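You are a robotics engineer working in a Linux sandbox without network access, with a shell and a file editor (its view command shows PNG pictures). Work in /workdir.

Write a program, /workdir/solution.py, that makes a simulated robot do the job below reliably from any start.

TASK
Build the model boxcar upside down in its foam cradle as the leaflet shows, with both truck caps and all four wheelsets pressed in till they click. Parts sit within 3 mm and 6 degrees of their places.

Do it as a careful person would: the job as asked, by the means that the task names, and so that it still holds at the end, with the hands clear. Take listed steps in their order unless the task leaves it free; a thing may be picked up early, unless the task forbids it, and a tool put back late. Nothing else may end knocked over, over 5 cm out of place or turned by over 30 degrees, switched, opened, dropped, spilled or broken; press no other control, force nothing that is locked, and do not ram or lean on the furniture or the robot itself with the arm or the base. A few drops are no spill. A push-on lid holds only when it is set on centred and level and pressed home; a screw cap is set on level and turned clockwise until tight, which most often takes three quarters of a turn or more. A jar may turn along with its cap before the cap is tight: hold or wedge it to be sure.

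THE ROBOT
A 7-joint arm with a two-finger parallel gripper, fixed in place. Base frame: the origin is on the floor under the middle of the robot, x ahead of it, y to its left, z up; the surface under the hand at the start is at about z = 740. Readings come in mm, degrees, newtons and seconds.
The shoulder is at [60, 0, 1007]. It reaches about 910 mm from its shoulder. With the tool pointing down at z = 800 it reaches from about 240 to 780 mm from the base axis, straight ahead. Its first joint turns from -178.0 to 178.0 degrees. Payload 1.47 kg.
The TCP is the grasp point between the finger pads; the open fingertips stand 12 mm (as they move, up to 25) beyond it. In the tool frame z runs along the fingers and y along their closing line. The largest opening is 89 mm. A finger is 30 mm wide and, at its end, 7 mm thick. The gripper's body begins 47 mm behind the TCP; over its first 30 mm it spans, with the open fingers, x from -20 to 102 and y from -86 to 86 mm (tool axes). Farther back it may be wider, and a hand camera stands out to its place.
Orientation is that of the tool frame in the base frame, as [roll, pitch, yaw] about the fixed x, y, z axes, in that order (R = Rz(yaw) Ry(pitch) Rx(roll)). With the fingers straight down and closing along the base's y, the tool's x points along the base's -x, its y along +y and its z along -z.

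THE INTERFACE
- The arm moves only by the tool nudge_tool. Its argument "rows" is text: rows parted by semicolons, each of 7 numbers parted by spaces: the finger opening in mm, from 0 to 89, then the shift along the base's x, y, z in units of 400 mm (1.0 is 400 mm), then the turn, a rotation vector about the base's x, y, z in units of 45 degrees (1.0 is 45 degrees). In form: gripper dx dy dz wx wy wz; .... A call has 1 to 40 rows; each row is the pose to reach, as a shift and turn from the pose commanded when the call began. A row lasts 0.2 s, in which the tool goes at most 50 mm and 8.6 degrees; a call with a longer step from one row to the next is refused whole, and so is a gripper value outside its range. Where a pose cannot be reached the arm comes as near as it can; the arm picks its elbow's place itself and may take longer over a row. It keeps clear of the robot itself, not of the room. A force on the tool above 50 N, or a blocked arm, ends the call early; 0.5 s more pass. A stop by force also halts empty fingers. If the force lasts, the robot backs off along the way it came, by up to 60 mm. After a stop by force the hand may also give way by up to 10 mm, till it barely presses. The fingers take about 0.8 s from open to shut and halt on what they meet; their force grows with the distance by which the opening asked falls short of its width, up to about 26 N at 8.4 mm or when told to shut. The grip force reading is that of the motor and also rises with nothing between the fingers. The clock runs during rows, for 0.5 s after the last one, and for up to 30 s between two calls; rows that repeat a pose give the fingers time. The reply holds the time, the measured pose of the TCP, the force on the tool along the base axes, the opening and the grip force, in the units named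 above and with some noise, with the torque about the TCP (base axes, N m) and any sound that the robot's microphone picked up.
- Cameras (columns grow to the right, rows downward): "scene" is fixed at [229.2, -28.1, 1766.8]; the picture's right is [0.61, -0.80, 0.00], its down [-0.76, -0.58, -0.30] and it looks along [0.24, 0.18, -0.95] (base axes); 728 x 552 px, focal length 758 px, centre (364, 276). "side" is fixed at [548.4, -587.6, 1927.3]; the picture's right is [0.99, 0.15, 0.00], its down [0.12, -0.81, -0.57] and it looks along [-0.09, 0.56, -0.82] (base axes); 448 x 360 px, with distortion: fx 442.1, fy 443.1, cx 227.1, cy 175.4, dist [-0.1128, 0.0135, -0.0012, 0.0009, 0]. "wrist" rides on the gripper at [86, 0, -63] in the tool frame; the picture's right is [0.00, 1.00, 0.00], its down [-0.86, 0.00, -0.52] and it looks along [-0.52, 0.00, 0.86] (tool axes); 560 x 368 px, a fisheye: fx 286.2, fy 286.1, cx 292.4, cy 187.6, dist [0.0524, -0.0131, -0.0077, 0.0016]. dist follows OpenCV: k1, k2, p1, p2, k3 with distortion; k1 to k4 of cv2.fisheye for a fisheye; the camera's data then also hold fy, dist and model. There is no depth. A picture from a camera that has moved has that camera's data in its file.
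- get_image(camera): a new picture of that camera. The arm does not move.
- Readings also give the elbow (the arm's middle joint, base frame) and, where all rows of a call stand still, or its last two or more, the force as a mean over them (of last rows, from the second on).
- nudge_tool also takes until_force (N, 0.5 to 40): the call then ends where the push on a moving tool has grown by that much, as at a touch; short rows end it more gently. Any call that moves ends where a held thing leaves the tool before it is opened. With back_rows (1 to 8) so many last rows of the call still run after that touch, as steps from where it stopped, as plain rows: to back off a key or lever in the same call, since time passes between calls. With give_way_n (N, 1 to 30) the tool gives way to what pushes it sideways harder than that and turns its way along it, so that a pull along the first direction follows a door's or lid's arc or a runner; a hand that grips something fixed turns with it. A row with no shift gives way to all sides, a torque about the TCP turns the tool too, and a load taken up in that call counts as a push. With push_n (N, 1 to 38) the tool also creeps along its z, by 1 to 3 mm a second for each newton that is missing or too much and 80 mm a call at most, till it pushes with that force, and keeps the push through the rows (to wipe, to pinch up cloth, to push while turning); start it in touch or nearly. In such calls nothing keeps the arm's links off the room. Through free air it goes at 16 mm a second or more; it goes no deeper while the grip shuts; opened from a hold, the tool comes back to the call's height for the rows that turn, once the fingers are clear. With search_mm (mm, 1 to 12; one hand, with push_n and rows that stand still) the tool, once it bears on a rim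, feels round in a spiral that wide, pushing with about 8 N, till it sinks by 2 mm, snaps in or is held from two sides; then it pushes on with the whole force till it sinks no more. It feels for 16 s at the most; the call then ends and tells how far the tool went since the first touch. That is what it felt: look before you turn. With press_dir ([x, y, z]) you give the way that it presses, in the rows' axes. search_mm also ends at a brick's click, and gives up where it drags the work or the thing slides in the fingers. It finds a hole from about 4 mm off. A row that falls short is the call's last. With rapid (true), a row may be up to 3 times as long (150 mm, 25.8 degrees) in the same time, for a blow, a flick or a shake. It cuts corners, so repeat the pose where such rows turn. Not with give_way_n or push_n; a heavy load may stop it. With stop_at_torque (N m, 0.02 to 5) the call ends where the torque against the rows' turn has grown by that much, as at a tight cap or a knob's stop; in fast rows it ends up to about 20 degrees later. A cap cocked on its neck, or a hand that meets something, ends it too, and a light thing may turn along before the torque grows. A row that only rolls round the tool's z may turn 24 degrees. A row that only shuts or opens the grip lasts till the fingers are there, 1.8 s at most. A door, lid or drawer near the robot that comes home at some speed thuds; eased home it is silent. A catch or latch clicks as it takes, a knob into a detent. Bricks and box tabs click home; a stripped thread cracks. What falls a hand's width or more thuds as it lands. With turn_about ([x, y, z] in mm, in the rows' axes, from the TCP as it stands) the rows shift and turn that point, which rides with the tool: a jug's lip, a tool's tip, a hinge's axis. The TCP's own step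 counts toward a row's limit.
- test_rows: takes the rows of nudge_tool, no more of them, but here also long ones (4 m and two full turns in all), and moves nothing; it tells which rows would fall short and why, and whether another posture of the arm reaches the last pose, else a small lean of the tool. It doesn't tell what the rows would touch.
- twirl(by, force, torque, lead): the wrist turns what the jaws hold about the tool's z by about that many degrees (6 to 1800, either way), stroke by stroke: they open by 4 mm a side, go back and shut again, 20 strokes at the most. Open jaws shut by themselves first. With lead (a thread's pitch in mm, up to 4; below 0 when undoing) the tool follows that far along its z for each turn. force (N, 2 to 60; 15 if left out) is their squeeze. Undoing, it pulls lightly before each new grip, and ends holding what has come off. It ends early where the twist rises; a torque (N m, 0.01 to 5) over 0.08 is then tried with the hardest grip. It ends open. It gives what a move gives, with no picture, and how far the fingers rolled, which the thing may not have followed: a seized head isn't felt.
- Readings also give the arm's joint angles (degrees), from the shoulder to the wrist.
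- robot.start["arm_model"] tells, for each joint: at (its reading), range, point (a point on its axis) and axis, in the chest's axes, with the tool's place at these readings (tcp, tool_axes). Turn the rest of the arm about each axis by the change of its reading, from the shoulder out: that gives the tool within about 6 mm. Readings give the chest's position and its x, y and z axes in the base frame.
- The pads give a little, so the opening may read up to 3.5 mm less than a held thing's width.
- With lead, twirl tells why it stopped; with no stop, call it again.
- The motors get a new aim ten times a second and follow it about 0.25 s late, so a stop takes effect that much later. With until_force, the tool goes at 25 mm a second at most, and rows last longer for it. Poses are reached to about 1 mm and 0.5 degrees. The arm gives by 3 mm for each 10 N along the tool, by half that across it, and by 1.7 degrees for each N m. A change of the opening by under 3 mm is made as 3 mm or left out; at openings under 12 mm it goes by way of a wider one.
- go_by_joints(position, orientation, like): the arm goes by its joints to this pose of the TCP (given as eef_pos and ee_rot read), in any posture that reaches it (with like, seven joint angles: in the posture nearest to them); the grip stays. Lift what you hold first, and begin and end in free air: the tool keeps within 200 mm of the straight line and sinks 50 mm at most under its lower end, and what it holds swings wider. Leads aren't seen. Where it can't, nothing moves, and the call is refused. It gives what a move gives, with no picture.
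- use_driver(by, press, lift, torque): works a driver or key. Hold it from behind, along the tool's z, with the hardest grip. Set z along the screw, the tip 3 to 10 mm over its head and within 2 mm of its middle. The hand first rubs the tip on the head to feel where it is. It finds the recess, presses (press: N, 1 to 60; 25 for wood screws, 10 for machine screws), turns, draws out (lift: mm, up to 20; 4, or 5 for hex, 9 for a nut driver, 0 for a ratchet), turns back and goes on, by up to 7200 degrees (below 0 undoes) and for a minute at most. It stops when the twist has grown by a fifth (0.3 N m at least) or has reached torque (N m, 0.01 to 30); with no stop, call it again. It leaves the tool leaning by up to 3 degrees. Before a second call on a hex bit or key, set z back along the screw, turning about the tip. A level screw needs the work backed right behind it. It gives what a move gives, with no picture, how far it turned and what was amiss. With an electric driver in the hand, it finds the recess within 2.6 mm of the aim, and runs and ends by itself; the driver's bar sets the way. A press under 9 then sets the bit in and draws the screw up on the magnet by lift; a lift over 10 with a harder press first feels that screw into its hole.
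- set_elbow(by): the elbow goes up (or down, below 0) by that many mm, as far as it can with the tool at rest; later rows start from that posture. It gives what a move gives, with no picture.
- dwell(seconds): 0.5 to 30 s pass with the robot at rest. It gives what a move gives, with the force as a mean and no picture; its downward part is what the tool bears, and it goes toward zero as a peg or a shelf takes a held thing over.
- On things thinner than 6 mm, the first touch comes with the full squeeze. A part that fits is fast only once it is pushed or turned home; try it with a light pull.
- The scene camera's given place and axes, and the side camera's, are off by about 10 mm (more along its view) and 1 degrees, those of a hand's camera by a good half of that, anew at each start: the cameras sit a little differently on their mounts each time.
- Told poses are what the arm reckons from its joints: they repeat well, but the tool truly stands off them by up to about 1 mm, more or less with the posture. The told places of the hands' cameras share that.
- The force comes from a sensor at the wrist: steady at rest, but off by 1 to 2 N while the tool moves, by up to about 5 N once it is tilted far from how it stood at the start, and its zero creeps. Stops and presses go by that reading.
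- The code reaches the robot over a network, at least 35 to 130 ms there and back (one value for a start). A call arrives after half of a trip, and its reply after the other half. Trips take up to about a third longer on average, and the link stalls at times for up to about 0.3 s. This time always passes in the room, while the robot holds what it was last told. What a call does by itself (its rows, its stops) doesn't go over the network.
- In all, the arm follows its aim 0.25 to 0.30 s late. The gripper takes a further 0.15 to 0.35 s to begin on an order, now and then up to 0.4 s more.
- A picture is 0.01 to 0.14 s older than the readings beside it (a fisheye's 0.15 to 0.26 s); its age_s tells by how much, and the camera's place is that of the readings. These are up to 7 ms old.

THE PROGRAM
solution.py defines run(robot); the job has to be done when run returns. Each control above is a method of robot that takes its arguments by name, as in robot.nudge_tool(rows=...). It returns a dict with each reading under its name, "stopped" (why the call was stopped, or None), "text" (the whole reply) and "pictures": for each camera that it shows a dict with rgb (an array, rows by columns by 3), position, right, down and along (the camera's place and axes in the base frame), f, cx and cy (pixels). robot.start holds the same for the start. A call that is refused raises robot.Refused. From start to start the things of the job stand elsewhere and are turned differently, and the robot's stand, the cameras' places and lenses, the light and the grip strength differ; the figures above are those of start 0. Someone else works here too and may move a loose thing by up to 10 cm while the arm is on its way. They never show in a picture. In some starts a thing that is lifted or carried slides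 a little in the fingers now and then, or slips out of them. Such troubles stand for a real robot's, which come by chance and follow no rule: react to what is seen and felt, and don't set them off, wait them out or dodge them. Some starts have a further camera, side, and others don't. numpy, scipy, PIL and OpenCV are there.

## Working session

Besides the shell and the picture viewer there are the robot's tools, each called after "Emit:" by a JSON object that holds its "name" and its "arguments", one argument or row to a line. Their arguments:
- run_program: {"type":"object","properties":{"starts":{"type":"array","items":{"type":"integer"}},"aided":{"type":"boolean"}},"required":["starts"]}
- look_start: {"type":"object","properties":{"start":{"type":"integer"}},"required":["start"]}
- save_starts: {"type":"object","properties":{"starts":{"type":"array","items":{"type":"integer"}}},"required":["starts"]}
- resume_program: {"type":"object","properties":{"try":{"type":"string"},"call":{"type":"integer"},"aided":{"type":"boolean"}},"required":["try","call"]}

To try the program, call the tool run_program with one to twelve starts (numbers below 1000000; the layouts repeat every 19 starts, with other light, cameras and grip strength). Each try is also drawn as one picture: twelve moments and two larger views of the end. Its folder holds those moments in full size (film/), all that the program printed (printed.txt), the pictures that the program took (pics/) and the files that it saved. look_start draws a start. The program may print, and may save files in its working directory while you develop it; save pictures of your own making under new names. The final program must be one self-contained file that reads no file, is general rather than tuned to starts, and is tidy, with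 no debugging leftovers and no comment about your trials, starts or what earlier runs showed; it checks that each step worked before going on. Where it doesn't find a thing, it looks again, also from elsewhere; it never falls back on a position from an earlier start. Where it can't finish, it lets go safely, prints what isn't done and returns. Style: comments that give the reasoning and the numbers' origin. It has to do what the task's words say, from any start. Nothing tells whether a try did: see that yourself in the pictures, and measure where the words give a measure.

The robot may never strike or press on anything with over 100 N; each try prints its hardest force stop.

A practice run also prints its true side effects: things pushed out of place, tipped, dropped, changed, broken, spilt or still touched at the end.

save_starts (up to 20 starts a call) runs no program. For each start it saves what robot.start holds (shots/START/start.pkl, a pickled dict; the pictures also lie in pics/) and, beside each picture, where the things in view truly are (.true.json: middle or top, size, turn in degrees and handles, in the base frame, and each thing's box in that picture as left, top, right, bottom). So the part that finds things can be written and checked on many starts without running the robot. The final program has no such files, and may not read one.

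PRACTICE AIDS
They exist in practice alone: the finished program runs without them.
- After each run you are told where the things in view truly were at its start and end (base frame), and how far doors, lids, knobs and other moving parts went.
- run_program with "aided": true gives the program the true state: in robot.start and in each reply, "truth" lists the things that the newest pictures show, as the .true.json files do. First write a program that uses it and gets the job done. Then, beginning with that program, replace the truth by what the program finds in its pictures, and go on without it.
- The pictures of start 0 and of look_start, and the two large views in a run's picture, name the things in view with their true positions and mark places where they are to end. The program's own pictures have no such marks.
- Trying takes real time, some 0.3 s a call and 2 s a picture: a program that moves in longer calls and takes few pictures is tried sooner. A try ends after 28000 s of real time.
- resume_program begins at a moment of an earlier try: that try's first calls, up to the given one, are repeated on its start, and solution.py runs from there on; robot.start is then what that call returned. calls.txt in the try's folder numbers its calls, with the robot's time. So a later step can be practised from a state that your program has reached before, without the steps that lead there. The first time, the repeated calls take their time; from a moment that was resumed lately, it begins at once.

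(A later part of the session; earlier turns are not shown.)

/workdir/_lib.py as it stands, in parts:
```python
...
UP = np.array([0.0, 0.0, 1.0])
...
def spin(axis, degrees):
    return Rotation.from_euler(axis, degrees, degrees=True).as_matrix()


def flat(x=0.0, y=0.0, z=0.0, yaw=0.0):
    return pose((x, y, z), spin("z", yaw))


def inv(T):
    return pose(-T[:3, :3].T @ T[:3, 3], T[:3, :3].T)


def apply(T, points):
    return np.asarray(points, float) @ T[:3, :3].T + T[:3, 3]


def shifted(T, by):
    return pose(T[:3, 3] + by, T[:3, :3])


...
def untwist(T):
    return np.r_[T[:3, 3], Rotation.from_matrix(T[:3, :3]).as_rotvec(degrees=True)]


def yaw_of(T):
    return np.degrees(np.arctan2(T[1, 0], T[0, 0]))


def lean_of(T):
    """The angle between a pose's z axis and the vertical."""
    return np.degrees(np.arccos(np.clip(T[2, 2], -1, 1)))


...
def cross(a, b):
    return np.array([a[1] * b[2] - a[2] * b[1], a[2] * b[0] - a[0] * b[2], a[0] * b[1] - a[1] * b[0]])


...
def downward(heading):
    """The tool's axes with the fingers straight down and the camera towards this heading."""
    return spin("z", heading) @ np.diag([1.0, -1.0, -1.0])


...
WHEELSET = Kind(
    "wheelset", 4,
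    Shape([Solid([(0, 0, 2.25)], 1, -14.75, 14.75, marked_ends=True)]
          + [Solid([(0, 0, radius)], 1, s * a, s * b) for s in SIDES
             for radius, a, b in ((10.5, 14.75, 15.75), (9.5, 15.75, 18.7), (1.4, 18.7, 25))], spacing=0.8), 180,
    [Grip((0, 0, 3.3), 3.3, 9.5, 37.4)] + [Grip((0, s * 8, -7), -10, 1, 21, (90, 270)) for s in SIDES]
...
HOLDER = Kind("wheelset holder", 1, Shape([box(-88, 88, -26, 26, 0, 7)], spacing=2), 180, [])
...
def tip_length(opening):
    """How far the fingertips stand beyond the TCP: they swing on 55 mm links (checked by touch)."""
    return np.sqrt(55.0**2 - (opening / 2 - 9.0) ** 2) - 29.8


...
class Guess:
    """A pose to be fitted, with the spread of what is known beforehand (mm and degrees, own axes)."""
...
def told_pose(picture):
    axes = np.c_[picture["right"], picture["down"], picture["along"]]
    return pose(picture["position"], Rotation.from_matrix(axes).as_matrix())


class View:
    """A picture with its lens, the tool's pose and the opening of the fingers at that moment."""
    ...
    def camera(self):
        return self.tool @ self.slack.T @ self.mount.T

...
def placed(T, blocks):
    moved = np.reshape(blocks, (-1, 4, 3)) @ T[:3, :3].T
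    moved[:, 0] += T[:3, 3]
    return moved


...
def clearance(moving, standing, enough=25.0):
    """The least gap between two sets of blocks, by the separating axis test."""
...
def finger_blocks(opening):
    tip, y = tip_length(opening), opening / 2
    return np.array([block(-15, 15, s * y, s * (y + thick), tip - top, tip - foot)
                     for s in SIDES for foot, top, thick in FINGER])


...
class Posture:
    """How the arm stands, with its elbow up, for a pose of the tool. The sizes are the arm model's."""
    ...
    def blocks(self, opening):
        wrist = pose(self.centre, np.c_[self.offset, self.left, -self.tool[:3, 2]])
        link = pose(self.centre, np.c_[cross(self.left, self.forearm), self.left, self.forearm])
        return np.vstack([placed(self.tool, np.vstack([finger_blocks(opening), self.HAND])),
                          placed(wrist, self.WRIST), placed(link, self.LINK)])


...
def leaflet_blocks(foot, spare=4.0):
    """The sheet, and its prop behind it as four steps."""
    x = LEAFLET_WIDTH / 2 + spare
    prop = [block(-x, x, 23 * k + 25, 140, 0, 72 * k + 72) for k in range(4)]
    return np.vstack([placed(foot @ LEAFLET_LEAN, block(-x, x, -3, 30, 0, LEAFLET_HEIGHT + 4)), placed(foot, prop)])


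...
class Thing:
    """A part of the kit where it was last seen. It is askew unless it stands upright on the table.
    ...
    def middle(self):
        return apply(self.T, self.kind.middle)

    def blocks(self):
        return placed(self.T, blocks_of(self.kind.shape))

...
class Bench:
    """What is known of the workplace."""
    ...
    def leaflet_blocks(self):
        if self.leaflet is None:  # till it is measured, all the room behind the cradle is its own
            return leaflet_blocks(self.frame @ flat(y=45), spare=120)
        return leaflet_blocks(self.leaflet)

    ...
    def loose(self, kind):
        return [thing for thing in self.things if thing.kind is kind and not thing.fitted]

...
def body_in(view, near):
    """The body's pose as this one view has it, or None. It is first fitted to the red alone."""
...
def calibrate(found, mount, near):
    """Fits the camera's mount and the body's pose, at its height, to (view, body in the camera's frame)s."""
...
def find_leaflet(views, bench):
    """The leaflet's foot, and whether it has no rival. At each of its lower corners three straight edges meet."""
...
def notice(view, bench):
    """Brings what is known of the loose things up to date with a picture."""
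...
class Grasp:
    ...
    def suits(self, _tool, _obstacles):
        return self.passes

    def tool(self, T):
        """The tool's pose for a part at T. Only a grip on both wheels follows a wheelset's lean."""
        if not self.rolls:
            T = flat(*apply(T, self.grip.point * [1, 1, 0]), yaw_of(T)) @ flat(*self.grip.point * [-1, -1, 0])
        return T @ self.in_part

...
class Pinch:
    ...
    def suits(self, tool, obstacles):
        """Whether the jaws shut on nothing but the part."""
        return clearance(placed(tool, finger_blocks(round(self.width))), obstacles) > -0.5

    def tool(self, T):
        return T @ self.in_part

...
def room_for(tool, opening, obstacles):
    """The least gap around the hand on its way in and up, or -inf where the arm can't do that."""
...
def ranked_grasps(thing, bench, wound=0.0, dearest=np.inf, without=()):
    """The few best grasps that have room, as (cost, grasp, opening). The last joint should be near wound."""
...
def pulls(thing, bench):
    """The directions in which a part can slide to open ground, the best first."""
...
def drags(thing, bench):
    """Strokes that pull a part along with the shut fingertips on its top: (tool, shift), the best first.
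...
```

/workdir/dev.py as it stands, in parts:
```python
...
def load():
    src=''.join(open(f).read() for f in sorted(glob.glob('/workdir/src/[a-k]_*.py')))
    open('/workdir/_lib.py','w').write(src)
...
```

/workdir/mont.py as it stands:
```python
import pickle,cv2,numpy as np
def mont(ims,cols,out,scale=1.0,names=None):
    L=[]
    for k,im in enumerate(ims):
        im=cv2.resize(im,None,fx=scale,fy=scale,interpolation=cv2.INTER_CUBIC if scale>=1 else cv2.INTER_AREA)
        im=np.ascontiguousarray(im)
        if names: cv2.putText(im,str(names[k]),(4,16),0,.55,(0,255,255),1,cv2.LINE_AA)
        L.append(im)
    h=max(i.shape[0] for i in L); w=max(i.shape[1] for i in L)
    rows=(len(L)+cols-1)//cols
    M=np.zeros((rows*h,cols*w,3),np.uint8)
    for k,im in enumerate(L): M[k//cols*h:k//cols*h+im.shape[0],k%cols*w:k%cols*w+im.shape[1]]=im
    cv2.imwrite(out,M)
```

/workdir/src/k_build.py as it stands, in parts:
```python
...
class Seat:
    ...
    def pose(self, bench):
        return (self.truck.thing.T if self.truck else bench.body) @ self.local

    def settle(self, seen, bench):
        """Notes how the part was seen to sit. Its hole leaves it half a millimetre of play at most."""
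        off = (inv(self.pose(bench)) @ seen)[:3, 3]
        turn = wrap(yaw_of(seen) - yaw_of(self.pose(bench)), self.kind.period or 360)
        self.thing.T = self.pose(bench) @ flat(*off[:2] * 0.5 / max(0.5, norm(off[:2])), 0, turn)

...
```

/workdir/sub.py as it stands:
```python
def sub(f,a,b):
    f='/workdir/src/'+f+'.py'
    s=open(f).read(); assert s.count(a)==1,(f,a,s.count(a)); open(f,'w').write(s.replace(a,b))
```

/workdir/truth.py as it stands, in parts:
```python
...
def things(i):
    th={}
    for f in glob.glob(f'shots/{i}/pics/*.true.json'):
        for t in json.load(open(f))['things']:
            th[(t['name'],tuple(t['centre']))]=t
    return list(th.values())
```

View /workdir/m516c.png

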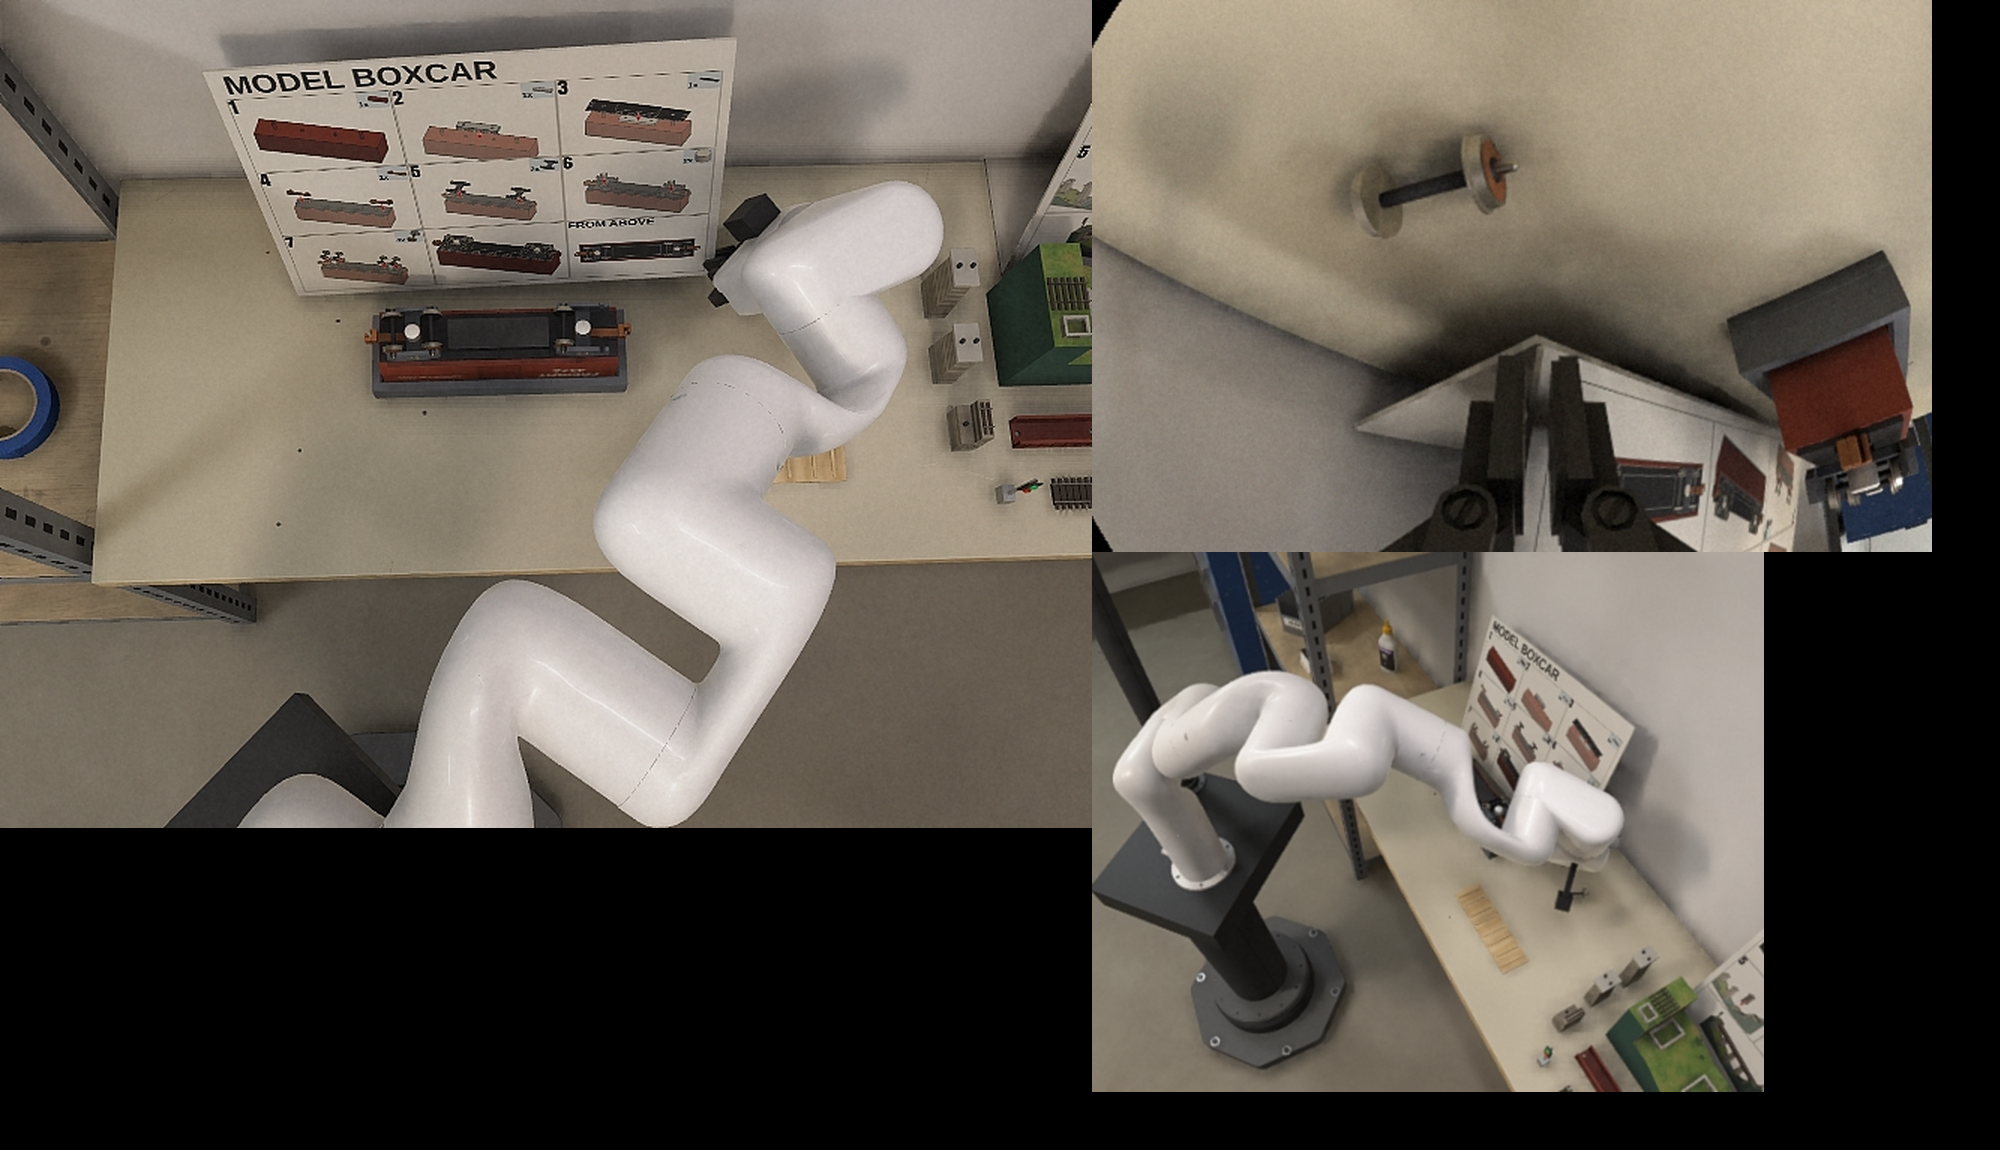

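```bash
cd /workdir; cat dev.py mk.sh src/y_state.py src/j_survey.py; cat src/y8.py; cp -r src v/src_ctx15; cat runs/057_start516/pics/543_wrist.json
```

```text
import pickle,sys,glob
ns={}
def load():
    src=''.join(open(f).read() for f in sorted(glob.glob('/workdir/src/[a-k]_*.py')))
    open('/workdir/_lib.py','w').write(src)
load()
from _lib import *
from mont import mont
def mount_of(start):
    T=pose(start['eef_pos'],Rotation.from_euler('xyz',start['ee_rot'],degrees=True).as_matrix())
    return inv(T)@told_pose(start['pictures']['wrist'])
def draw(sightings,scale=3,gamma=.7,crop=True,margin=15):
    v=sightings[0].view
    im=np.clip(255*(v.rgb/255)**gamma,0,255).astype('uint8')[:,:,::-1]
    im=cv2.resize(im,None,fx=scale,fy=scale,interpolation=cv2.INTER_CUBIC)
    U=[]
    for s in sightings:
        s.outline(); U.append(s.uv)
        for q,o in zip(s.uv,s.outer):
            cv2.circle(im,tuple((((q+.5)*scale-.5)*16).astype(int).tolist()),12,(0,255,0) if o else (255,255,0),-1,cv2.LINE_AA,4)
    U=np.vstack(U)
    if crop and len(U):
        a=np.maximum(U.min(0)-margin,0); b=U.max(0)+margin
        im=im[int(a[1]*scale):int(b[1]*scale),int(a[0]*scale):int(b[0]*scale)]
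    return im
def shapefit(make,par,free,sightings,guesses,reaches=(4,3,2,1.5,1.5,1.2),sp=1.0):
    """joint fit of shape parameters and poses"""
    par=dict(par); p0=dict(par)
    at={g:slice(6*k,6*k+6) for k,g in enumerate(guesses)}; n=6*len(guesses); m=len(free)
    for reach in reaches:
        sh=make(**par); shs=[make(**{**par,k:par[k]+1e-4}) for k in free]
        H=np.diag(np.concatenate([g.spread**-2.0 for g in guesses]+[np.ones(m)/sp**2]))
        b=H@np.concatenate([untwist(inv(g.T)@g.prior) for g in guesses]+[[p0[k]-par[k] for k in free]])
        R=[]
        for s in sightings:
            mine=getattr(s,'vary',True)
            if mine: s.shape=sh
            s.match(reach)
            r,w,sl=s.equations(.8*reach)
            J=np.zeros((len(r),n+m))
            for g,K in sl.items():
                if g in at: J[:,at[g]]=K
            T=s.in_camera(); eye=inv(T)[:3,3]
            if mine:
              for j,s2 in enumerate(shs):
                E=s2.all_edges(eye)
                if len(E)!=len(sh.all_edges(eye)): print('count',free[j]); continue
                J[:,n+j]=((s.view.project(apply(T,E[s.index,0]))-s.uv)*s.normals).sum(1)*1e4
            H+=J.T@(J*w[:,None]); b+=J.T@(w*r); R.append((r,w))
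        d=np.linalg.solve(H,b)
        for g in guesses: g.T=g.T@twist(d[at[g]])
        for j,k in enumerate(free): par[k]+=d[n+j]
    sd=np.sqrt(np.diag(np.linalg.inv(H)))
    r=np.concatenate([x[0] for x in R]); w=np.concatenate([x[1] for x in R])
    print('rms',np.sqrt((r*r*w).sum()/w.sum()).round(3),' '.join('%s=%.2f(%.2f)'%(k,par[k],sd[n+j]) for j,k in enumerate(free)))
    sh=make(**par)
    for s in sightings:
        if getattr(s,'vary',True): s.shape=sh
    return par
np.set_printoptions(precision=2,suppress=True,linewidth=180)
NAMES={'steel weight':WEIGHT,'underframe':UNDERFRAME,'knuckle coupler':COUPLER,'truck frame':TRUCK,'truck cap':CAP,'wheelset':WHEELSET}
def true_things(truth):
    out=[]
    for t in (truth['things'] if isinstance(truth,dict) else truth):
        k=NAMES.get(t['name'])
        if k: 
            T=flat(*t['centre'],t['yaw'])@pose(-k.middle); out.append(Thing(k,T))
    return out
def logviews(path):
    L=pickle.load(open(path+'/log.pkl','rb')); N=L['note']
    mount=Guess(N['mount'],[.01]*6); V=[]; w=L['start']['width']
    for k,(name,kw,r) in enumerate(L['log']):
        w=r.get('width',w)
        if name=='get_image' and kw['camera']=='wrist':
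            p=r['pictures']['wrist']; v=View(p,told_pose(p)@inv(N['told']),mount,w); v.truth=r.get('truth'); v.call=k+1; V.append(v)
    return L,Bench(N['body']),V
def bgr(v,gamma=1): return np.clip(255*(v.rgb/255)**gamma,0,255).astype('uint8')[:,:,::-1].copy()
def wire(im,v,blocks,col=(0,255,0),scale=1):
    for b in np.reshape(blocks,(-1,4,3)):
        s=np.array(list(itertools.product((-1,1),repeat=3))); c=b[0]+s@b[1:]
        for i in range(8):
            for j in range(i):
                if (s[i]!=s[j]).sum()==1:
                    P=np.linspace(c[i],c[j],60); Pc=apply(inv(v.camera()),P); uv=v.pixels(P)[unit(Pc)[:,2]>.4]
                    cv2.polylines(im,[(((uv+.5)*scale-.5)*16).astype('int32')],False,col,1,cv2.LINE_AA,4)
def recal(L,b,V):
    N=L['note']; mount=Guess(N['told'],[8,8,8,.6,.6,.6]); mount.T=N['mount'].copy()
    for v in V: v.mount=mount; v.slack=Guess(np.eye(4),[.4,.4,.4,.05,.05,.05])
    g=Guess(b.body,[30,30,.001,.001,.001,10]); S=[Sighting(v,BODY,g) for v in V]
    fit(S,[g,mount]+[v.slack for v in V],(3,3,2,1.5,1.5)); b.set_body(g.T); return [round(s.agreement(),2) for s in S]
def measured(path,call):
    """sightings as fitted in the run at this call"""
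    L=pickle.load(open(path+'/log.pkl','rb')) if isinstance(path,str) else path
    N=L['note']; K={k.name:k for k in KINDS}
    c,slack,things,held,kind,isheld=[f for f in N['fits'] if f[0]==call][0]
    p=L['log'][c-1][2]['pictures']['wrist']; w=[r['width'] for _,_,r in L['log'][:c] if 'width' in r][-1]
    v=View(p,told_pose(p)@inv(N['told']),Guess(N['mount'],[.01]*6),w); v.slack.T=slack
    S=[Sighting(v,BODY,Guess(N['body'],[1e-3]*6))]+[Sighting(v,K[n].shape,Guess(T,[.3,.3,.05,.05,.05,1])) for T,n in things]
    if held is not None: S.append(Sighting(v,K[kind].shape,Guess(held,[3,.3,.5,.3,1,1]),held=bool(isheld)))
    for s in S: s.screens=[o for o in S if o is not s]
    return S
#!/bin/bash
# usage: mk.sh main...   builds solution.py from the modules
cd /workdir
cat src/[a-l]_*.py $(for m in "$@"; do echo src/$m.py; done) > solution.py && python -m py_compile solution.py && wc -l solution.py

def restore(robot):
    if 'wrist' not in robot.start['pictures']: robot.start['pictures']['wrist'] = robot.get_image(camera='wrist')['pictures']['wrist']
    arm = Arm(robot); arm.told_mount = np.array([[1.56e-05, -0.8552435, -0.5182264, 85.6], [0.9999997, 0.0003814, -0.0005994, -0.4], [0.0007102, -0.5182262, 0.8552433, -63.8], [0.0, 0.0, 0.0, 1.0]]); arm.mount = Guess(np.array([[0.0026413, -0.8580126, -0.5136219, 92.8410636], [0.9999942, 0.0033708, -0.0004885, 1.6947854], [0.0021505, -0.5136176, 0.8580165, -70.3995304], [0.0, 0.0, 0.0, 1.0]]), [.01] * 6)
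    bench = Bench(np.array([[0.7069469, 0.7072666, -0.0, 389.5068464], [-0.7072666, 0.7069469, -0.0, 374.2852928], [-0.0, 0.0, 1.0, 804.1413599], [0.0, 0.0, 0.0, 1.0]])); bench.leaflet = np.array([[0.7103068, 0.7038923, -0.0, 441.1379517], [-0.7038923, 0.7103068, -0.0, 428.7208445], [-0.0, 0.0, 1.0, 740.1413623], [0.0, 0.0, 0.0, 1.0]])
    K = {k.name: k for k in KINDS}
    for n, T, score, fitted in [('steel weight', np.array([[0.7075234, 0.7066899, -0.0, 389.5360697], [-0.7066899, 0.7075234, -0.0, 374.7844381], [-0.0, 0.0, 1.0, 804.1413599], [0.0, 0.0, 0.0, 1.0]]), 1.00, True), ('underframe', np.array([[0.7077657, 0.7064473, -0.0, 389.5613342], [-0.7064473, 0.7077657, -0.0, 374.5981011], [-0.0, 0.0, 1.0, 804.1413599], [0.0, 0.0, 0.0, 1.0]]), 1.00, True), ('wheelset holder', np.array([[0.7080045, 0.7062079, -4.5e-06, 488.4785228], [-0.7062079, 0.7080045, 4.7e-06, 119.157532], [6.5e-06, -1e-07, 1.0, 740.1413599], [0.0, 0.0, 0.0, 1.0]]), 0.74, False), ('truck frame', np.array([[-0.261277, -0.9652639, -3.2e-06, 745.9505724], [0.9652639, -0.261277, -4e-07, 204.8234752], [-5e-07, -3.1e-06, 1.0, 740.1617687], [0.0, 0.0, 0.0, 1.0]]), 0.84, False), ('truck frame', np.array([[0.6973099, 0.7167698, -2e-07, 628.5984308], [-0.7167698, 0.6973099, 5e-07, 232.0752294], [5e-07, -2e-07, 1.0, 740.1413599], [0.0, 0.0, 0.0, 1.0]]), 0.82, False), ('coupler', np.array([[-0.5234314, -0.8520678, -1e-07, 352.876234], [0.8520678, -0.5234314, 1.3e-06, 328.6123322], [-1.1e-06, 6e-07, 1.0, 740.2241646], [0.0, 0.0, 0.0, 1.0]]), 0.85, False), ('wheelset', np.array([[-0.47876, -0.877904, -0.0085682, 647.7223074], [0.8779458, -0.4787382, -0.0045715, 63.4140527], [-8.86e-05, -0.0097111, 0.9999528, 750.6413599], [0.0, 0.0, 0.0, 1.0]]), 0.73, False), ('wheelset', np.array([[0.9378708, 0.3469847, 0.000145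, 539.924221], [-0.3469847, 0.9378707, 0.0004707, 210.6911259], [2.73e-05, -0.0004917, 0.9999999, 750.6413599], [0.0, 0.0, 0.0, 1.0]]), 0.71, False), ('truck cap', np.array([[0.7060968, 0.7081153, -2e-07, 207.9156163], [-0.7081153, 0.7060968, -2e-07, 702.3248367], [-0.0, 3e-07, 1.0, 740.1413599], [0.0, 0.0, 0.0, 1.0]]), 0.79, False), ('wheelset', np.array([[0.6846374, 0.728699, -0.0164116, 595.9935675], [-0.7288837, 0.6844528, -0.0159028, 18.2874288], [-0.0003554, 0.0228498, 0.9997388, 750.6413599], [0.0, 0.0, 0.0, 1.0]]), 0.61, False), ('wheelset', np.array([[0.6644982, -0.7472895, 0.0007321, 455.7220113], [0.7472898, 0.6644979, -0.0006656, 70.4951085], [1.09e-05, 0.0009894, 0.9999995, 750.6413599], [0.0, 0.0, 0.0, 1.0]]), 0.61, False), ('truck cap', np.array([[0.7072678, 0.7069457, 0.0, 191.9424285], [-0.7069457, 0.7072678, -0.0, 388.4843877], [-0.0, 0.0, 1.0, 740.1413599], [0.0, 0.0, 0.0, 1.0]]), 0.63, False), ('coupler', np.array([[-0.7050284, -0.7091791, -0.0, 332.9892559], [0.7091791, -0.7050284, -0.0, 431.0490557], [0.0, -0.0, 1.0, 807.8413615], [0.0, 0.0, 0.0, 1.0]]), 1.00, True)]:
        bench.things.append(Thing(K[n], T, score)); bench.things[-1].fitted = fitted
    NOTE['body'] = bench.body; NOTE['mount'] = arm.mount.T; NOTE['told'] = arm.told_mount; NOTE['leaflet'] = bench.leaflet
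    return Pilot(arm, bench)
# ---------------------------------------------------------------- getting to know the bench

TABLE_HEIGHT = 740.0  # as told; the body is then touched to get its true height


def first_glance(pictures):
    """The body's rough pose from the pictures of cameras that have not been calibrated."""
    views = [View(picture, told_pose(picture), Guess(np.eye(4), np.ones(6))) for picture in pictures]
    body, _ = red_oblong(views, TABLE_HEIGHT + BODY_HEIGHT)
    # Its edges give the heading to a degree, but the arm may hide them from one camera or another.
    fitted = (body_in(view, body) for view in views)
    return next((flat(*body[:3, 3], yaw_of(T)) for T in fitted if T is not None), body)


def locate_body(arm):
    """Finds the body, and with it the true mount of the hand's camera: (pilot, [(view, body in it), ...])."""
    body = first_glance(arm.robot.start["pictures"].values())
    pilot, found = Pilot(arm, Bench(body)), []
    bench = pilot.bench
    pilot.leave_shelving()
    # Views from opposite sides tell an offset of the camera from an offset of the body.
    for distance, turn in ((260, 90), (190, 0), (190, 180), (260, 0), (260, 180)):
        view = pilot.look_at(bench.body[:3, 3], distance, yaw_of(bench.body) + turn)
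        seen = body_in(view, bench.body) if view else None
        if seen is not None:
            if not found:
                bench.set_body(flat(*seen[:2, 3], bench.body[2, 3], yaw_of(seen)))
            found.append((view, inv(view.camera()) @ seen))
        if len(found) == 3:
            break
    else:
        raise Trouble("the boxcar's body was not found")
    bench.set_body(calibrate(found, arm.mount, bench.body))
    above = bench.body @ pose((0, 0, tip_length(0) + 12), downward(180))
    if not (pilot.travel(above, 0) and arm.feel(-22 * UP, TOUCH)):
        raise Trouble("the body could not be touched")
    touched = flat(*bench.body[:2, 3], arm.tool[2, 3] - tip_length(0), yaw_of(bench.body))
    arm.rise(30)
    arm.jaws(89)
    bench.set_body(calibrate(found, arm.mount, touched))
    return pilot, found


def survey(pilot, found):
    """Looks over the whole table. The far views of the body also fix its heading better."""
    bench, views = pilot.bench, []
    # Six views from 270 mm cover the table; the first and the last take in the leaflet's corners.
    for x, y in ((-290, 80), (-280, -110), (-90, -120), (110, -120), (310, -110), (320, 80)):
        views.append(pilot.look_at(apply(bench.frame, (x, y, 0)), 270))
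    views = [view for view in views if view]
    found = found + [(view, inv(view.camera()) @ bench.body) for view in views]
    bench.set_body(calibrate(found, pilot.arm.mount, bench.body))
    views = [view for view, _ in found]
    for x, y, distance in ((-250, 40, 330), (250, 40, 330), (-200, 20, 230), (200, 20, 230)):
        leaflet, sure = find_leaflet(views, bench)
        if sure:
            break
        view = pilot.look_at(apply(bench.frame, (x, y, 0)), distance)
        views += [view] if view else []
    bench.leaflet = leaflet
    for view in views[3:]:
        notice(view, bench)


def sweep(pilot, near, distance):
    """Pictures of the table where it is marked as unseen, from near this point outwards."""
    bench = pilot.bench
    free = ~hidden(bench.cells + UP, bench.frame[:3, 3] + 1e5 * UP, bench.fixed_blocks())
    point = near
    for _ in range(14):
        bench.unseen[norm(bench.cells - point) < 40] = 0
        view = pilot.look_at(point, distance)
        if view:
            yield view
        unseen = cv2.GaussianBlur(bench.unseen * free, (0, 0), 3) * bench.unseen * free
        if unseen.max() < 0.05:
            return
        point = bench.cells.reshape(-1, 3)[(unseen * np.exp(-norm(bench.cells - near) / 80)).argmax()]


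def search(pilot, kind, near, fallen):
    """Looks near a point, then everywhere again from other heights, till it has found one more such part.

    A part that has fallen may lie any way up, so what has its colour is examined from several sides.
    """
    bench, known = pilot.bench, pilot.bench.loose(kind)
    near = near * [1, 1, 0] + bench.level * UP
    bench.unseen[norm(bench.cells - near) < 170] = 1
    leads, tried = [], []
    for distance, examinations in ((250, 2 * fallen), (230, 4), (180, 3)):
        for view in sweep(pilot, near, distance):
            plan = notice(view, bench)
            new = [thing for thing in bench.loose(kind) if thing not in known and thing.score > 0.45]
            dbg('search', kind.name, apply(inv(bench.frame), view.camera()[:3, 3])[:2], [round(t.score, 2) for t in new])
            if new:
                return True
            # Most parts come to rest within some 120 mm of where they fell.
            leads += [(strength / (1 + (norm((point - near)[:2]) / 150) ** 2), point)
                      for strength, point in hints(kind, plan, bench) if strength > 0.2]
        for _ in range(examinations):
            leads = [(strength, point) for strength, point in leads if all(norm(point - other) > 35 for other in tried)]
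            if leads:
                tried.append(max(leads, key=lambda lead: lead[0])[1])
                if examine(pilot, kind, tried[-1]):
                    return True
        bench.unseen[:] = 1
    return False


# dev: injects slips while carrying, and upsets parts on purpose
def HOOK(b):
    arm, pilot, picker = b.arm, b.pilot, b.picker
    rng = np.random.default_rng(int(abs(arm.robot.start['eef_pos'][0]) * 10))
    follow, take, done = arm.follow, picker.take, []
    def slipping(rows, **kw):
        if pilot.held and not kw and len(rows) > 6 and norm((rows[-1] - arm.aim)[:3, 3]) > 40 and picker.grasp.fits and arm.opening == 0 and done.count(pilot.held.kind) < 1 + (pilot.held.kind is WHEELSET) and rng.random() < 0.3:
            done.append(pilot.held.kind)
            i = int(rng.uniform(0.15, 1) * len(rows))
            if i > 4: follow(rows[:i - 4])
            some = rows[max(0, i - 4):i + 3]
            text = arm.rows(some[:-4]) if len(some) > 4 else ''
            arm.opening = min(89, arm.width + 14)
            text = '; '.join(x for x in (text, arm.rows(some[-4:] + [some[-1]] * 2)) if x)
            arm.note(arm.robot.nudge_tool(rows=text)); arm.aim = arm.tool; arm.rise(25); arm.jaws(0)
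            return False
        return follow(rows, **kw)
    upset = [(CAP, 90), (COUPLER, 180), (TRUCK, 180), (CAP, 180), (COUPLER, 90), (TRUCK, 90), (WEIGHT, 90)]
    kind, lean = upset[rng.integers(len(upset))]; todo = [1]
    def upsetting(thing, grasps):
        if thing.kind is kind and todo and take(thing, grasps):
            todo.clear(); print('UPSET', kind.name, lean)
            tool, _ = next(picker.spots()); pilot.travel(shifted(tool, 60 * UP))
            h = yaw_of(pose(turn=np.c_[cross(UP, Posture(tool).outward), -Posture(tool).outward, UP]))
            for turn, tilt in itertools.product((0, 180, 30, 210, -30, 150), (75, 68) if lean == 180 else (62,)):
                if pilot.travel(pose(tool[:3, 3] * [1, 1, 0] + (b.bench.level + (95 if lean == 180 else 45)) * UP, downward(h + turn) @ spin('y', tilt))): break
            arm.jaws(arm.width + 14); arm.go(arm.aim @ flat(z=-30)); arm.jaws(0); picker.holds()
            return False
        return False if thing.kind is kind and todo else take(thing, grasps)
    arm.follow, picker.take = slipping, upsetting
{"position": [733.9, 68.0, 846.3], "right": [-1.0, 0.0084, -0.0009], "down": [0.0041, 0.5741, 0.8188], "along": [0.0074, 0.8188, -0.5741], "f": 286.2, "cx": 292.4, "cy": 187.6, "fy": 286.1, "dist": [0.0524, -0.0131, -0.0077, 0.0016], "model": "fisheye", "age_s": 0.21}
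```

```bash
cd /workdir; cat > t_516.py <<'E'
from dev import *
import json, glob, pickle
from PIL import Image
def pic(p):
    j=json.load(open(p[:-3]+'json')); j['rgb']=np.array(Image.open(p).convert('RGB')); return j
T=pose([735.6,189.9,812.4],Rotation.from_euler('xyz',[179.8,24,-89.2],degrees=True).as_matrix())
told=inv(T)@told_pose(pic('runs/058_start516/pics/551_wrist.png'))
mount=Guess(told,[8,8,8,.6,.6,.6])
def view(n): 
    p=pic(f'runs/057_start516/pics/{n:03d}_wrist.png'); return View(p,told_pose(p)@inv(told),mount,89)
body=flat(530.4,304.4,804.1,-45); found=[]
for n in (5,8,12):
    v=view(n); s=body_in(v,body); found.append((v,inv(v.camera())@s))
body=calibrate(found,mount,body); body=calibrate(found,mount,flat(*body[:2,3],804.1,yaw_of(body)))
V=[view(n) for n in (25,28,31,35,39,44)]
found+=[(v,inv(v.camera())@body) for v in V]
b=Bench(calibrate(found,mount,body))
b.leaflet,sure=find_leaflet([v for v,_ in found],b)
print(b.body[:3,3],yaw_of(b.body),untwist(inv(b.frame)@b.leaflet),sure)
for v in V: notice(v,b)
print([(t.kind.name,t.middle().round()) for t in b.things])
holder=[t for t in b.things if t.kind is HOLDER]
b.things=holder
v=view(543); notice(v,b); print([(t.kind.name,t.middle().round(),yaw_of(t.T)) for t in b.things])
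w=b.loose(WHEELSET)[0]; w.T,a=settle(v,WHEELSET,w.T,b.level); print(w.T[:3,3],yaw_of(w.T),a,apply(inv(b.leaflet),w.T[:3,3]))
pickle.dump(dict(body=b.body,leaflet=b.leaflet,mount=mount.T,told=told,w=w.T,holder=[t.T for t in holder]),open('s516.pkl','wb'))
for c,g,o in ranked_grasps(w,b): print(round(c),g,o,g.tool(w.T)[:3,3], clearance(placed(g.tool(w.T),finger_blocks(g.width)),b.blocks(without=[w])))
E
time python t_516.py
```

```text
[530.7  304.04 804.1 ] -45.02130602377657 [ 3. 66. -0.  0.  0.  0.] True
[('underframe', array([422., 193., 747.])), ('wheelset holder', array([630.,  49., 744.])), ('truck frame', array([740.,  74., 748.])), ('steel weight', array([416., 545., 745.])), ('truck frame', array([557., 177., 748.])), ('wheelset', array([745., -36., 751.])), ('wheelset', array([881., 111., 751.])), ('wheelset', array([655., -80., 751.])), ('coupler', array([317., 438., 745.])), ('coupler', array([434., 296., 745.])), ('wheelset', array([787., 197., 751.])), ('truck cap', array([392., 455., 745.])), ('truck cap', array([193., 471., 745.]))]
[('wheelset holder', array([630.,  49., 744.]), np.float64(-45.17636483490185))]Traceback (most recent call last):
  File "/workdir/t_516.py", line 25, in <module>
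    w=b.loose(WHEELSET)[0]; w.T,a=settle(v,WHEELSET,w.T,b.level); print(w.T[:3,3],yaw_of(w.T),a,apply(inv(b.leaflet),w.T[:3,3]))
      ~~~~~~~~~~~~~~~~~^^^
IndexError: list index out of range

real	0m43.242s
user	0m42.926s
sys	0m0.564s
```

```bash
cd /workdir; sed -i 's/^w=b.loose(WHEELSET)\[0\];/w=Thing(WHEELSET,flat(754,213,750.6,-45)); b.things.append(w); w.T,a=settle(v,WHEELSET,w.T,b.level);/; s/^for v in V: notice(v,b)/notice(V[4],b)/' t_516.py; time python t_516.py; grep -n "def notice" -A45 src/h_find.py
```

```text
[530.7  304.04 804.1 ] -45.02130602377657 [ 3. 66. -0.  0.  0.  0.] True
[('wheelset holder', array([630.,  49., 744.])), ('truck frame', array([557., 177., 748.])), ('truck frame', array([740.,  75., 748.])), ('wheelset', array([745., -36., 751.])), ('wheelset', array([655., -80., 751.])), ('underframe', array([421., 194., 747.]))]
[('wheelset holder', array([630.,  49., 744.]), np.float64(-45.17636483490185))]
[748.02 203.24 750.6 ] -44.322263989021046 0.7784458990938887 [221.91  16.48  10.5 ]
230 w21 turn 270 tilt -24 slide 5 skew 30 53.56921938165305 [738.66 182.75 769.81] -9.129238810493671
236 w4 turn 0 tilt -24 slide -9 skew -45 47.656854249492376 [736.36 190.23 782.83] -8.41188201843945
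241 w4 turn 0 tilt -24 slide -12 skew -45 47.656854249492376 [736.33 193.23 782.83] -10.404613529633828
273 w4 turn 180 tilt 43 slide 9 skew -45 47.656854249492376 [736.45 183.42 782.45] -4.780996650816661
267:def notice(view, bench):
268-    """Brings what is known of the loose things up to date with a picture."""
269-    plan = Plan(view, bench)
270-    new = spot(plan, bench)
271-    bench.unseen[plan.shows(bench.cells, 0.75)] = 0
272-    old = [t for t in bench.things if not (t.fitted or t.askew)]
273-    for thing in old[:]:
274-        twins = [t for t in new if t.kind is thing.kind and norm(t.middle() - thing.middle()) < 12]
275-        twin = max(twins, key=lambda t: t.score, default=None)
276-        if twin:
277-            new.remove(twin)
278-            if twin.score > 0.8 * thing.score:
279-                thing.T, thing.score = twin.T, twin.score
280-        elif plan.shows(apply(thing.T, thing.kind.shape.corners), 0.75).all():
281-            if settle(view, thing.kind, thing.T, bench.level)[1] < 0.6 or thing.score < 0.5:
282-                old.remove(thing)
283-    kept = [t for t in bench.things if t.askew]
284-    for thing in sorted(old + new, key=lambda t: (-t.score * t.kind.bulk() ** 0.15)):
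285-        if not any(thing.overlaps(other) for other in kept):
286-            kept.append(thing)
287-    bench.things = [t for t in bench.things if t.fitted] + kept
288-    return plan
289-
290-
real	0m16.491s
user	0m16.287s
sys	0m0.455s
```

```bash
cd /workdir; python - <<'E'
from sub import sub
sub('i_grasp','''    def suits(self, _tool, _obstacles):
        return self.passes
''','''    def suits(self, tool, obstacles):
        """Whether the jaws shut on nothing but the part. Skewed ones have far to go, past a corner maybe."""
        swept = np.vstack([finger_blocks(width) for width in np.arange(self.width, self.span + 1, 10)])
        return self.passes and clearance(placed(tool, swept), obstacles) > -0.5
''')
sub('k_build','''        if room_for(grasp.tool(thing.T), self.opening, self.bench.blocks(without=[thing])) < -0.5:
            return False
''','''        tool, obstacles = grasp.tool(thing.T), self.bench.blocks(without=[thing])
        if room_for(tool, self.opening, obstacles) < -0.5 or not grasp.suits(tool, obstacles):
            return False
''')
sub('k_build','''        goal = grasp.tool(thing.T) @ flat(z=tip_length(grasp.width) - longest)''','''        goal = tool @ flat(z=tip_length(grasp.width) - longest)''')
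E
cat > t_516b.py <<'E'
from dev import *
import time
S=pickle.load(open('s516.pkl','rb'))
b=Bench(S['body']); b.leaflet=S['leaflet']; b.things=[Thing(HOLDER,T) for T in S['holder']]
w=Thing(WHEELSET,S['w']); b.things.append(w)
for step in range(4):
    t=time.time(); G=ranked_grasps(w,b); print('at',apply(inv(b.leaflet),w.T[:3,3]),'time',round(time.time()-t,1))
    for c,g,o in G: print('  ',round(c),g,round(o),g.tool(w.T)[:3,3], round(clearance(placed(g.tool(w.T),finger_blocks(g.width)),b.leaflet_blocks()),1), round(clearance(placed(g.tool(w.T),finger_blocks(0)),b.leaflet_blocks()),1))
    t=time.time(); D=list(itertools.islice(drags(w,b),6)); print('  drags',len(D),'time',round(time.time()-t,1))
    for tool,shift in D: print('    ',tool[:3,3],round(180-lean_of(tool)),inv(b.leaflet)[:3,:3]@shift)
    if G or not D: break
    w.T=shifted(w.T,.7*D[0][1])
E
time python t_516b.py
```

```text
at [221.91  16.48  10.5 ] time 1.2
  drags 0 time 0.8
real	0m2.451s
user	0m2.604s
sys	0m0.040s
```

```bash
cd /workdir; cat > t_516c.py <<'E'
from dev import *
import time
S=pickle.load(open('s516.pkl','rb'))
b=Bench(S['body']); b.leaflet=S['leaflet']; b.things=[Thing(HOLDER,T) for T in S['holder']]
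thing=w=Thing(WHEELSET,S['w']); b.things.append(w); kind=WHEELSET
ways=pulls(w,b); print([round(yaw_of(inv(b.leaflet)@pose(turn=np.c_[x,cross(UP,x),UP]))) for x in ways])
obstacles=b.blocks(without=[w])
for name,top in (('axle',(0,0,2.25)),('axle-',(0,-8.85,2.25)),('near',(0,-17.2,9.5)),('nearfl',(0,-16.2,10.5)),('far',(0,17.2,9.5))):
  for fam,(stroke, holds, rolls) in enumerate((
            (24, ((0, 0),), (0,)),
            (15, ((0, 10), (0, -10), (12, 14), (-12, -14), (24, 14), (-24, -14), (34, 14), (48, 14)), (0,)),
            (15, ((0, 0), (12, 14), (-12, -14), (24, 14), (-24, -14), (40, 14)), (12, -12, 24, -24)))):
    out=[]; n=0
    for roll,(tilt,slide),heading in itertools.product(rolls,holds,range(0,360,20)):
        tool=pose(apply(thing.T, top), downward(heading) @ spin("xy", (roll, tilt)))@ flat(slide, -6 * np.sign(roll), -tip_length(0))
        r=room_for(tool,0,obstacles)
        if r>1.5:
            own=clearance(placed(shifted(tool, 2 * UP), finger_blocks(0)), thing.blocks())
            out.append((roll,tilt,heading,round(float(r),1),round(float(own),1)))
    print(name,apply(inv(b.leaflet)@w.T,top),fam,len(out),[o for o in out if o[4]>-3][:14])
for dx in (0,2,4,6,8,12,16,20,30):
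    w.T=shifted(S['w'],b.leaflet[:3,0]*dx); G=ranked_grasps(w,b); print(dx,[(round(c),str(g)) for c,g,o in G[:2]],len(list(itertools.islice(drags(w,b),6))))
E
time python t_516c.py
```

```text
[-90, -75, -60, -45, -30, -15, 0, 15, 30, 45, 60, 75, 90]
axle [221.9   16.51  12.75] 0 0 []
axle [221.9   16.51  12.75] 1 0 []
axle [221.9   16.51  12.75] 2 0 []
axle- [222.01   7.66  12.86] 0 0 []
axle- [222.01   7.66  12.86] 1 0 []
axle- [222.01   7.66  12.86] 2 0 []
near [222.07  -0.59  20.22] 0 0 []
near [222.07  -0.59  20.22] 1 0 []
near [222.07  -0.59  20.22] 2 0 []
nearfl [222.05   0.42  21.21] 0 0 []
nearfl [222.05   0.42  21.21] 1 0 []
nearfl [222.05   0.42  21.21] 2 0 []
far [221.65  33.8   19.78] 0 0 []
far [221.65  33.8   19.78] 1 0 []
far [221.65  33.8   19.78] 2 0 []
0 [] 0
2 [] 0
4 [] 0
6 [] 6
8 [] 6
12 [(216, 'w21 turn 270 tilt -12 slide 12 skew 30'), (222, 'w21 turn 270 tilt -12 slide 12 skew 30')] 6
16 [(200, 'w21 turn 270 tilt -12 slide 12 skew 30'), (237, 'w4 turn 0 tilt -12 slide 0 skew -45')] 6
20 [(165, 'w21 turn 90 tilt 12 slide -12 skew 0'), (167, 'w21 turn 270 tilt -12 slide 12 skew 0')] 6
30 [(126, 'w21 turn 90 tilt 12 slide 0 skew 0'), (126, 'w21 turn 90 tilt 24 slide 0 skew 0')] 6
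real	0m15.620s
user	0m15.758s
sys	0m0.040s
```

```bash
cd /workdir; cat > t_516d.py <<'E'
from dev import *
S=pickle.load(open('s516.pkl','rb'))
b=Bench(S['body']); b.leaflet=S['leaflet']; b.things=[Thing(HOLDER,T) for T in S['holder']]
thing=w=Thing(WHEELSET,S['w']); b.things.append(w); kind=WHEELSET
obstacles=b.blocks(without=[w])
for name,top in (('axle',(0,0,2.25)),('near',(0,-17.2,9.5))):
    out=[]
    for roll,(tilt,slide),heading in itertools.product((0,12,-12,24,-24,36,-36,45,-45),((0, 0), (12, 14), (-12, -14), (24, 14), (-24, -14), (-36,-14),(40, 14),(52,14)),range(0,360,15)):
        tool=pose(apply(thing.T, top), downward(heading) @ spin("xy", (roll, tilt)))@ flat(slide, -6 * np.sign(roll), -tip_length(0))
        r=room_for(tool,0,obstacles)
        if r>-20:
            own=clearance(placed(shifted(tool, 2 * UP), finger_blocks(0)), thing.blocks())
            B=Posture(tool).blocks(0); which=np.argmin([clearance(x[None],obstacles) for x in B])
            out.append((round(float(r),1),roll,tilt,heading,round(float(own),1),int(which)))
    print(name,len(out)); print(*sorted(out,reverse=True)[:20],sep='\n')
E
time python t_516d.py
```

```text
axle 208
(1.2, 45, 12, 330, 1.1, 1)
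(1.2, -45, -12, 150, 1.1, 5)
(0.8, 45, 12, 345, 0.8, 0)
(0.8, -45, -12, 165, 0.8, 4)
(0.1, 36, 12, 330, 1.2, 1)
(-0.5, 36, 12, 345, 1.2, 1)
(-0.5, -36, -12, 165, 1.2, 5)
(-0.6, 45, 12, 0, 0.6, 0)
(-0.6, -45, -12, 180, 0.6, 4)
(-1.4, 36, 12, 0, 0.1, 0)
(-1.4, -36, -12, 180, 0.1, 4)
(-1.9, 45, 24, 0, -0.3, 0)
(-1.9, -45, -24, 180, -0.3, 4)
(-2.4, 45, 24, 15, 0.9, 0)
(-2.4, -45, -24, 195, 0.9, 4)
(-2.5, 36, 12, 15, -2.6, 0)
(-2.5, -36, -12, 195, -2.6, 4)
(-2.6, 36, 52, 45, 0.8, 0)
(-2.6, 36, 40, 45, 0.9, 0)
(-2.7, 45, 40, 30, 0.8, 0)
near 300
(4.5, 36, 12, 270, 1.1, 8)
(2.9, 45, 12, 330, 1.1, 0)
(2.9, -45, -12, 150, 1.1, 4)
(2.8, 36, 12, 330, 1.2, 0)
(2.8, -36, -12, 150, 1.2, 4)
(2.7, -45, 52, 135, 0.8, 4)
(2.4, 24, 12, 330, 1.4, 0)
(2.4, -24, -12, 150, 1.4, 4)
(2.2, 45, 40, 15, 0.8, 0)
(2.0, 45, 52, 30, 0.8, 0)
(1.8, -45, 40, 150, 0.8, 4)
(1.6, 45, 24, 15, 0.9, 0)
(1.6, -45, 52, 120, 0.8, 4)
(1.6, -45, -24, 195, 0.9, 4)
(1.5, 45, 24, 0, 0.9, 0)
(1.5, 45, -24, 345, 0.9, 0)
(1.5, -45, -24, 180, 0.9, 4)
(1.4, 45, 12, 15, 0.7, 0)
(1.4, 45, 12, 0, 0.8, 0)
(1.4, 45, 0, 0, 0.3, 0)
real	0m3.379s
user	0m3.550s
sys	0m0.019s
```

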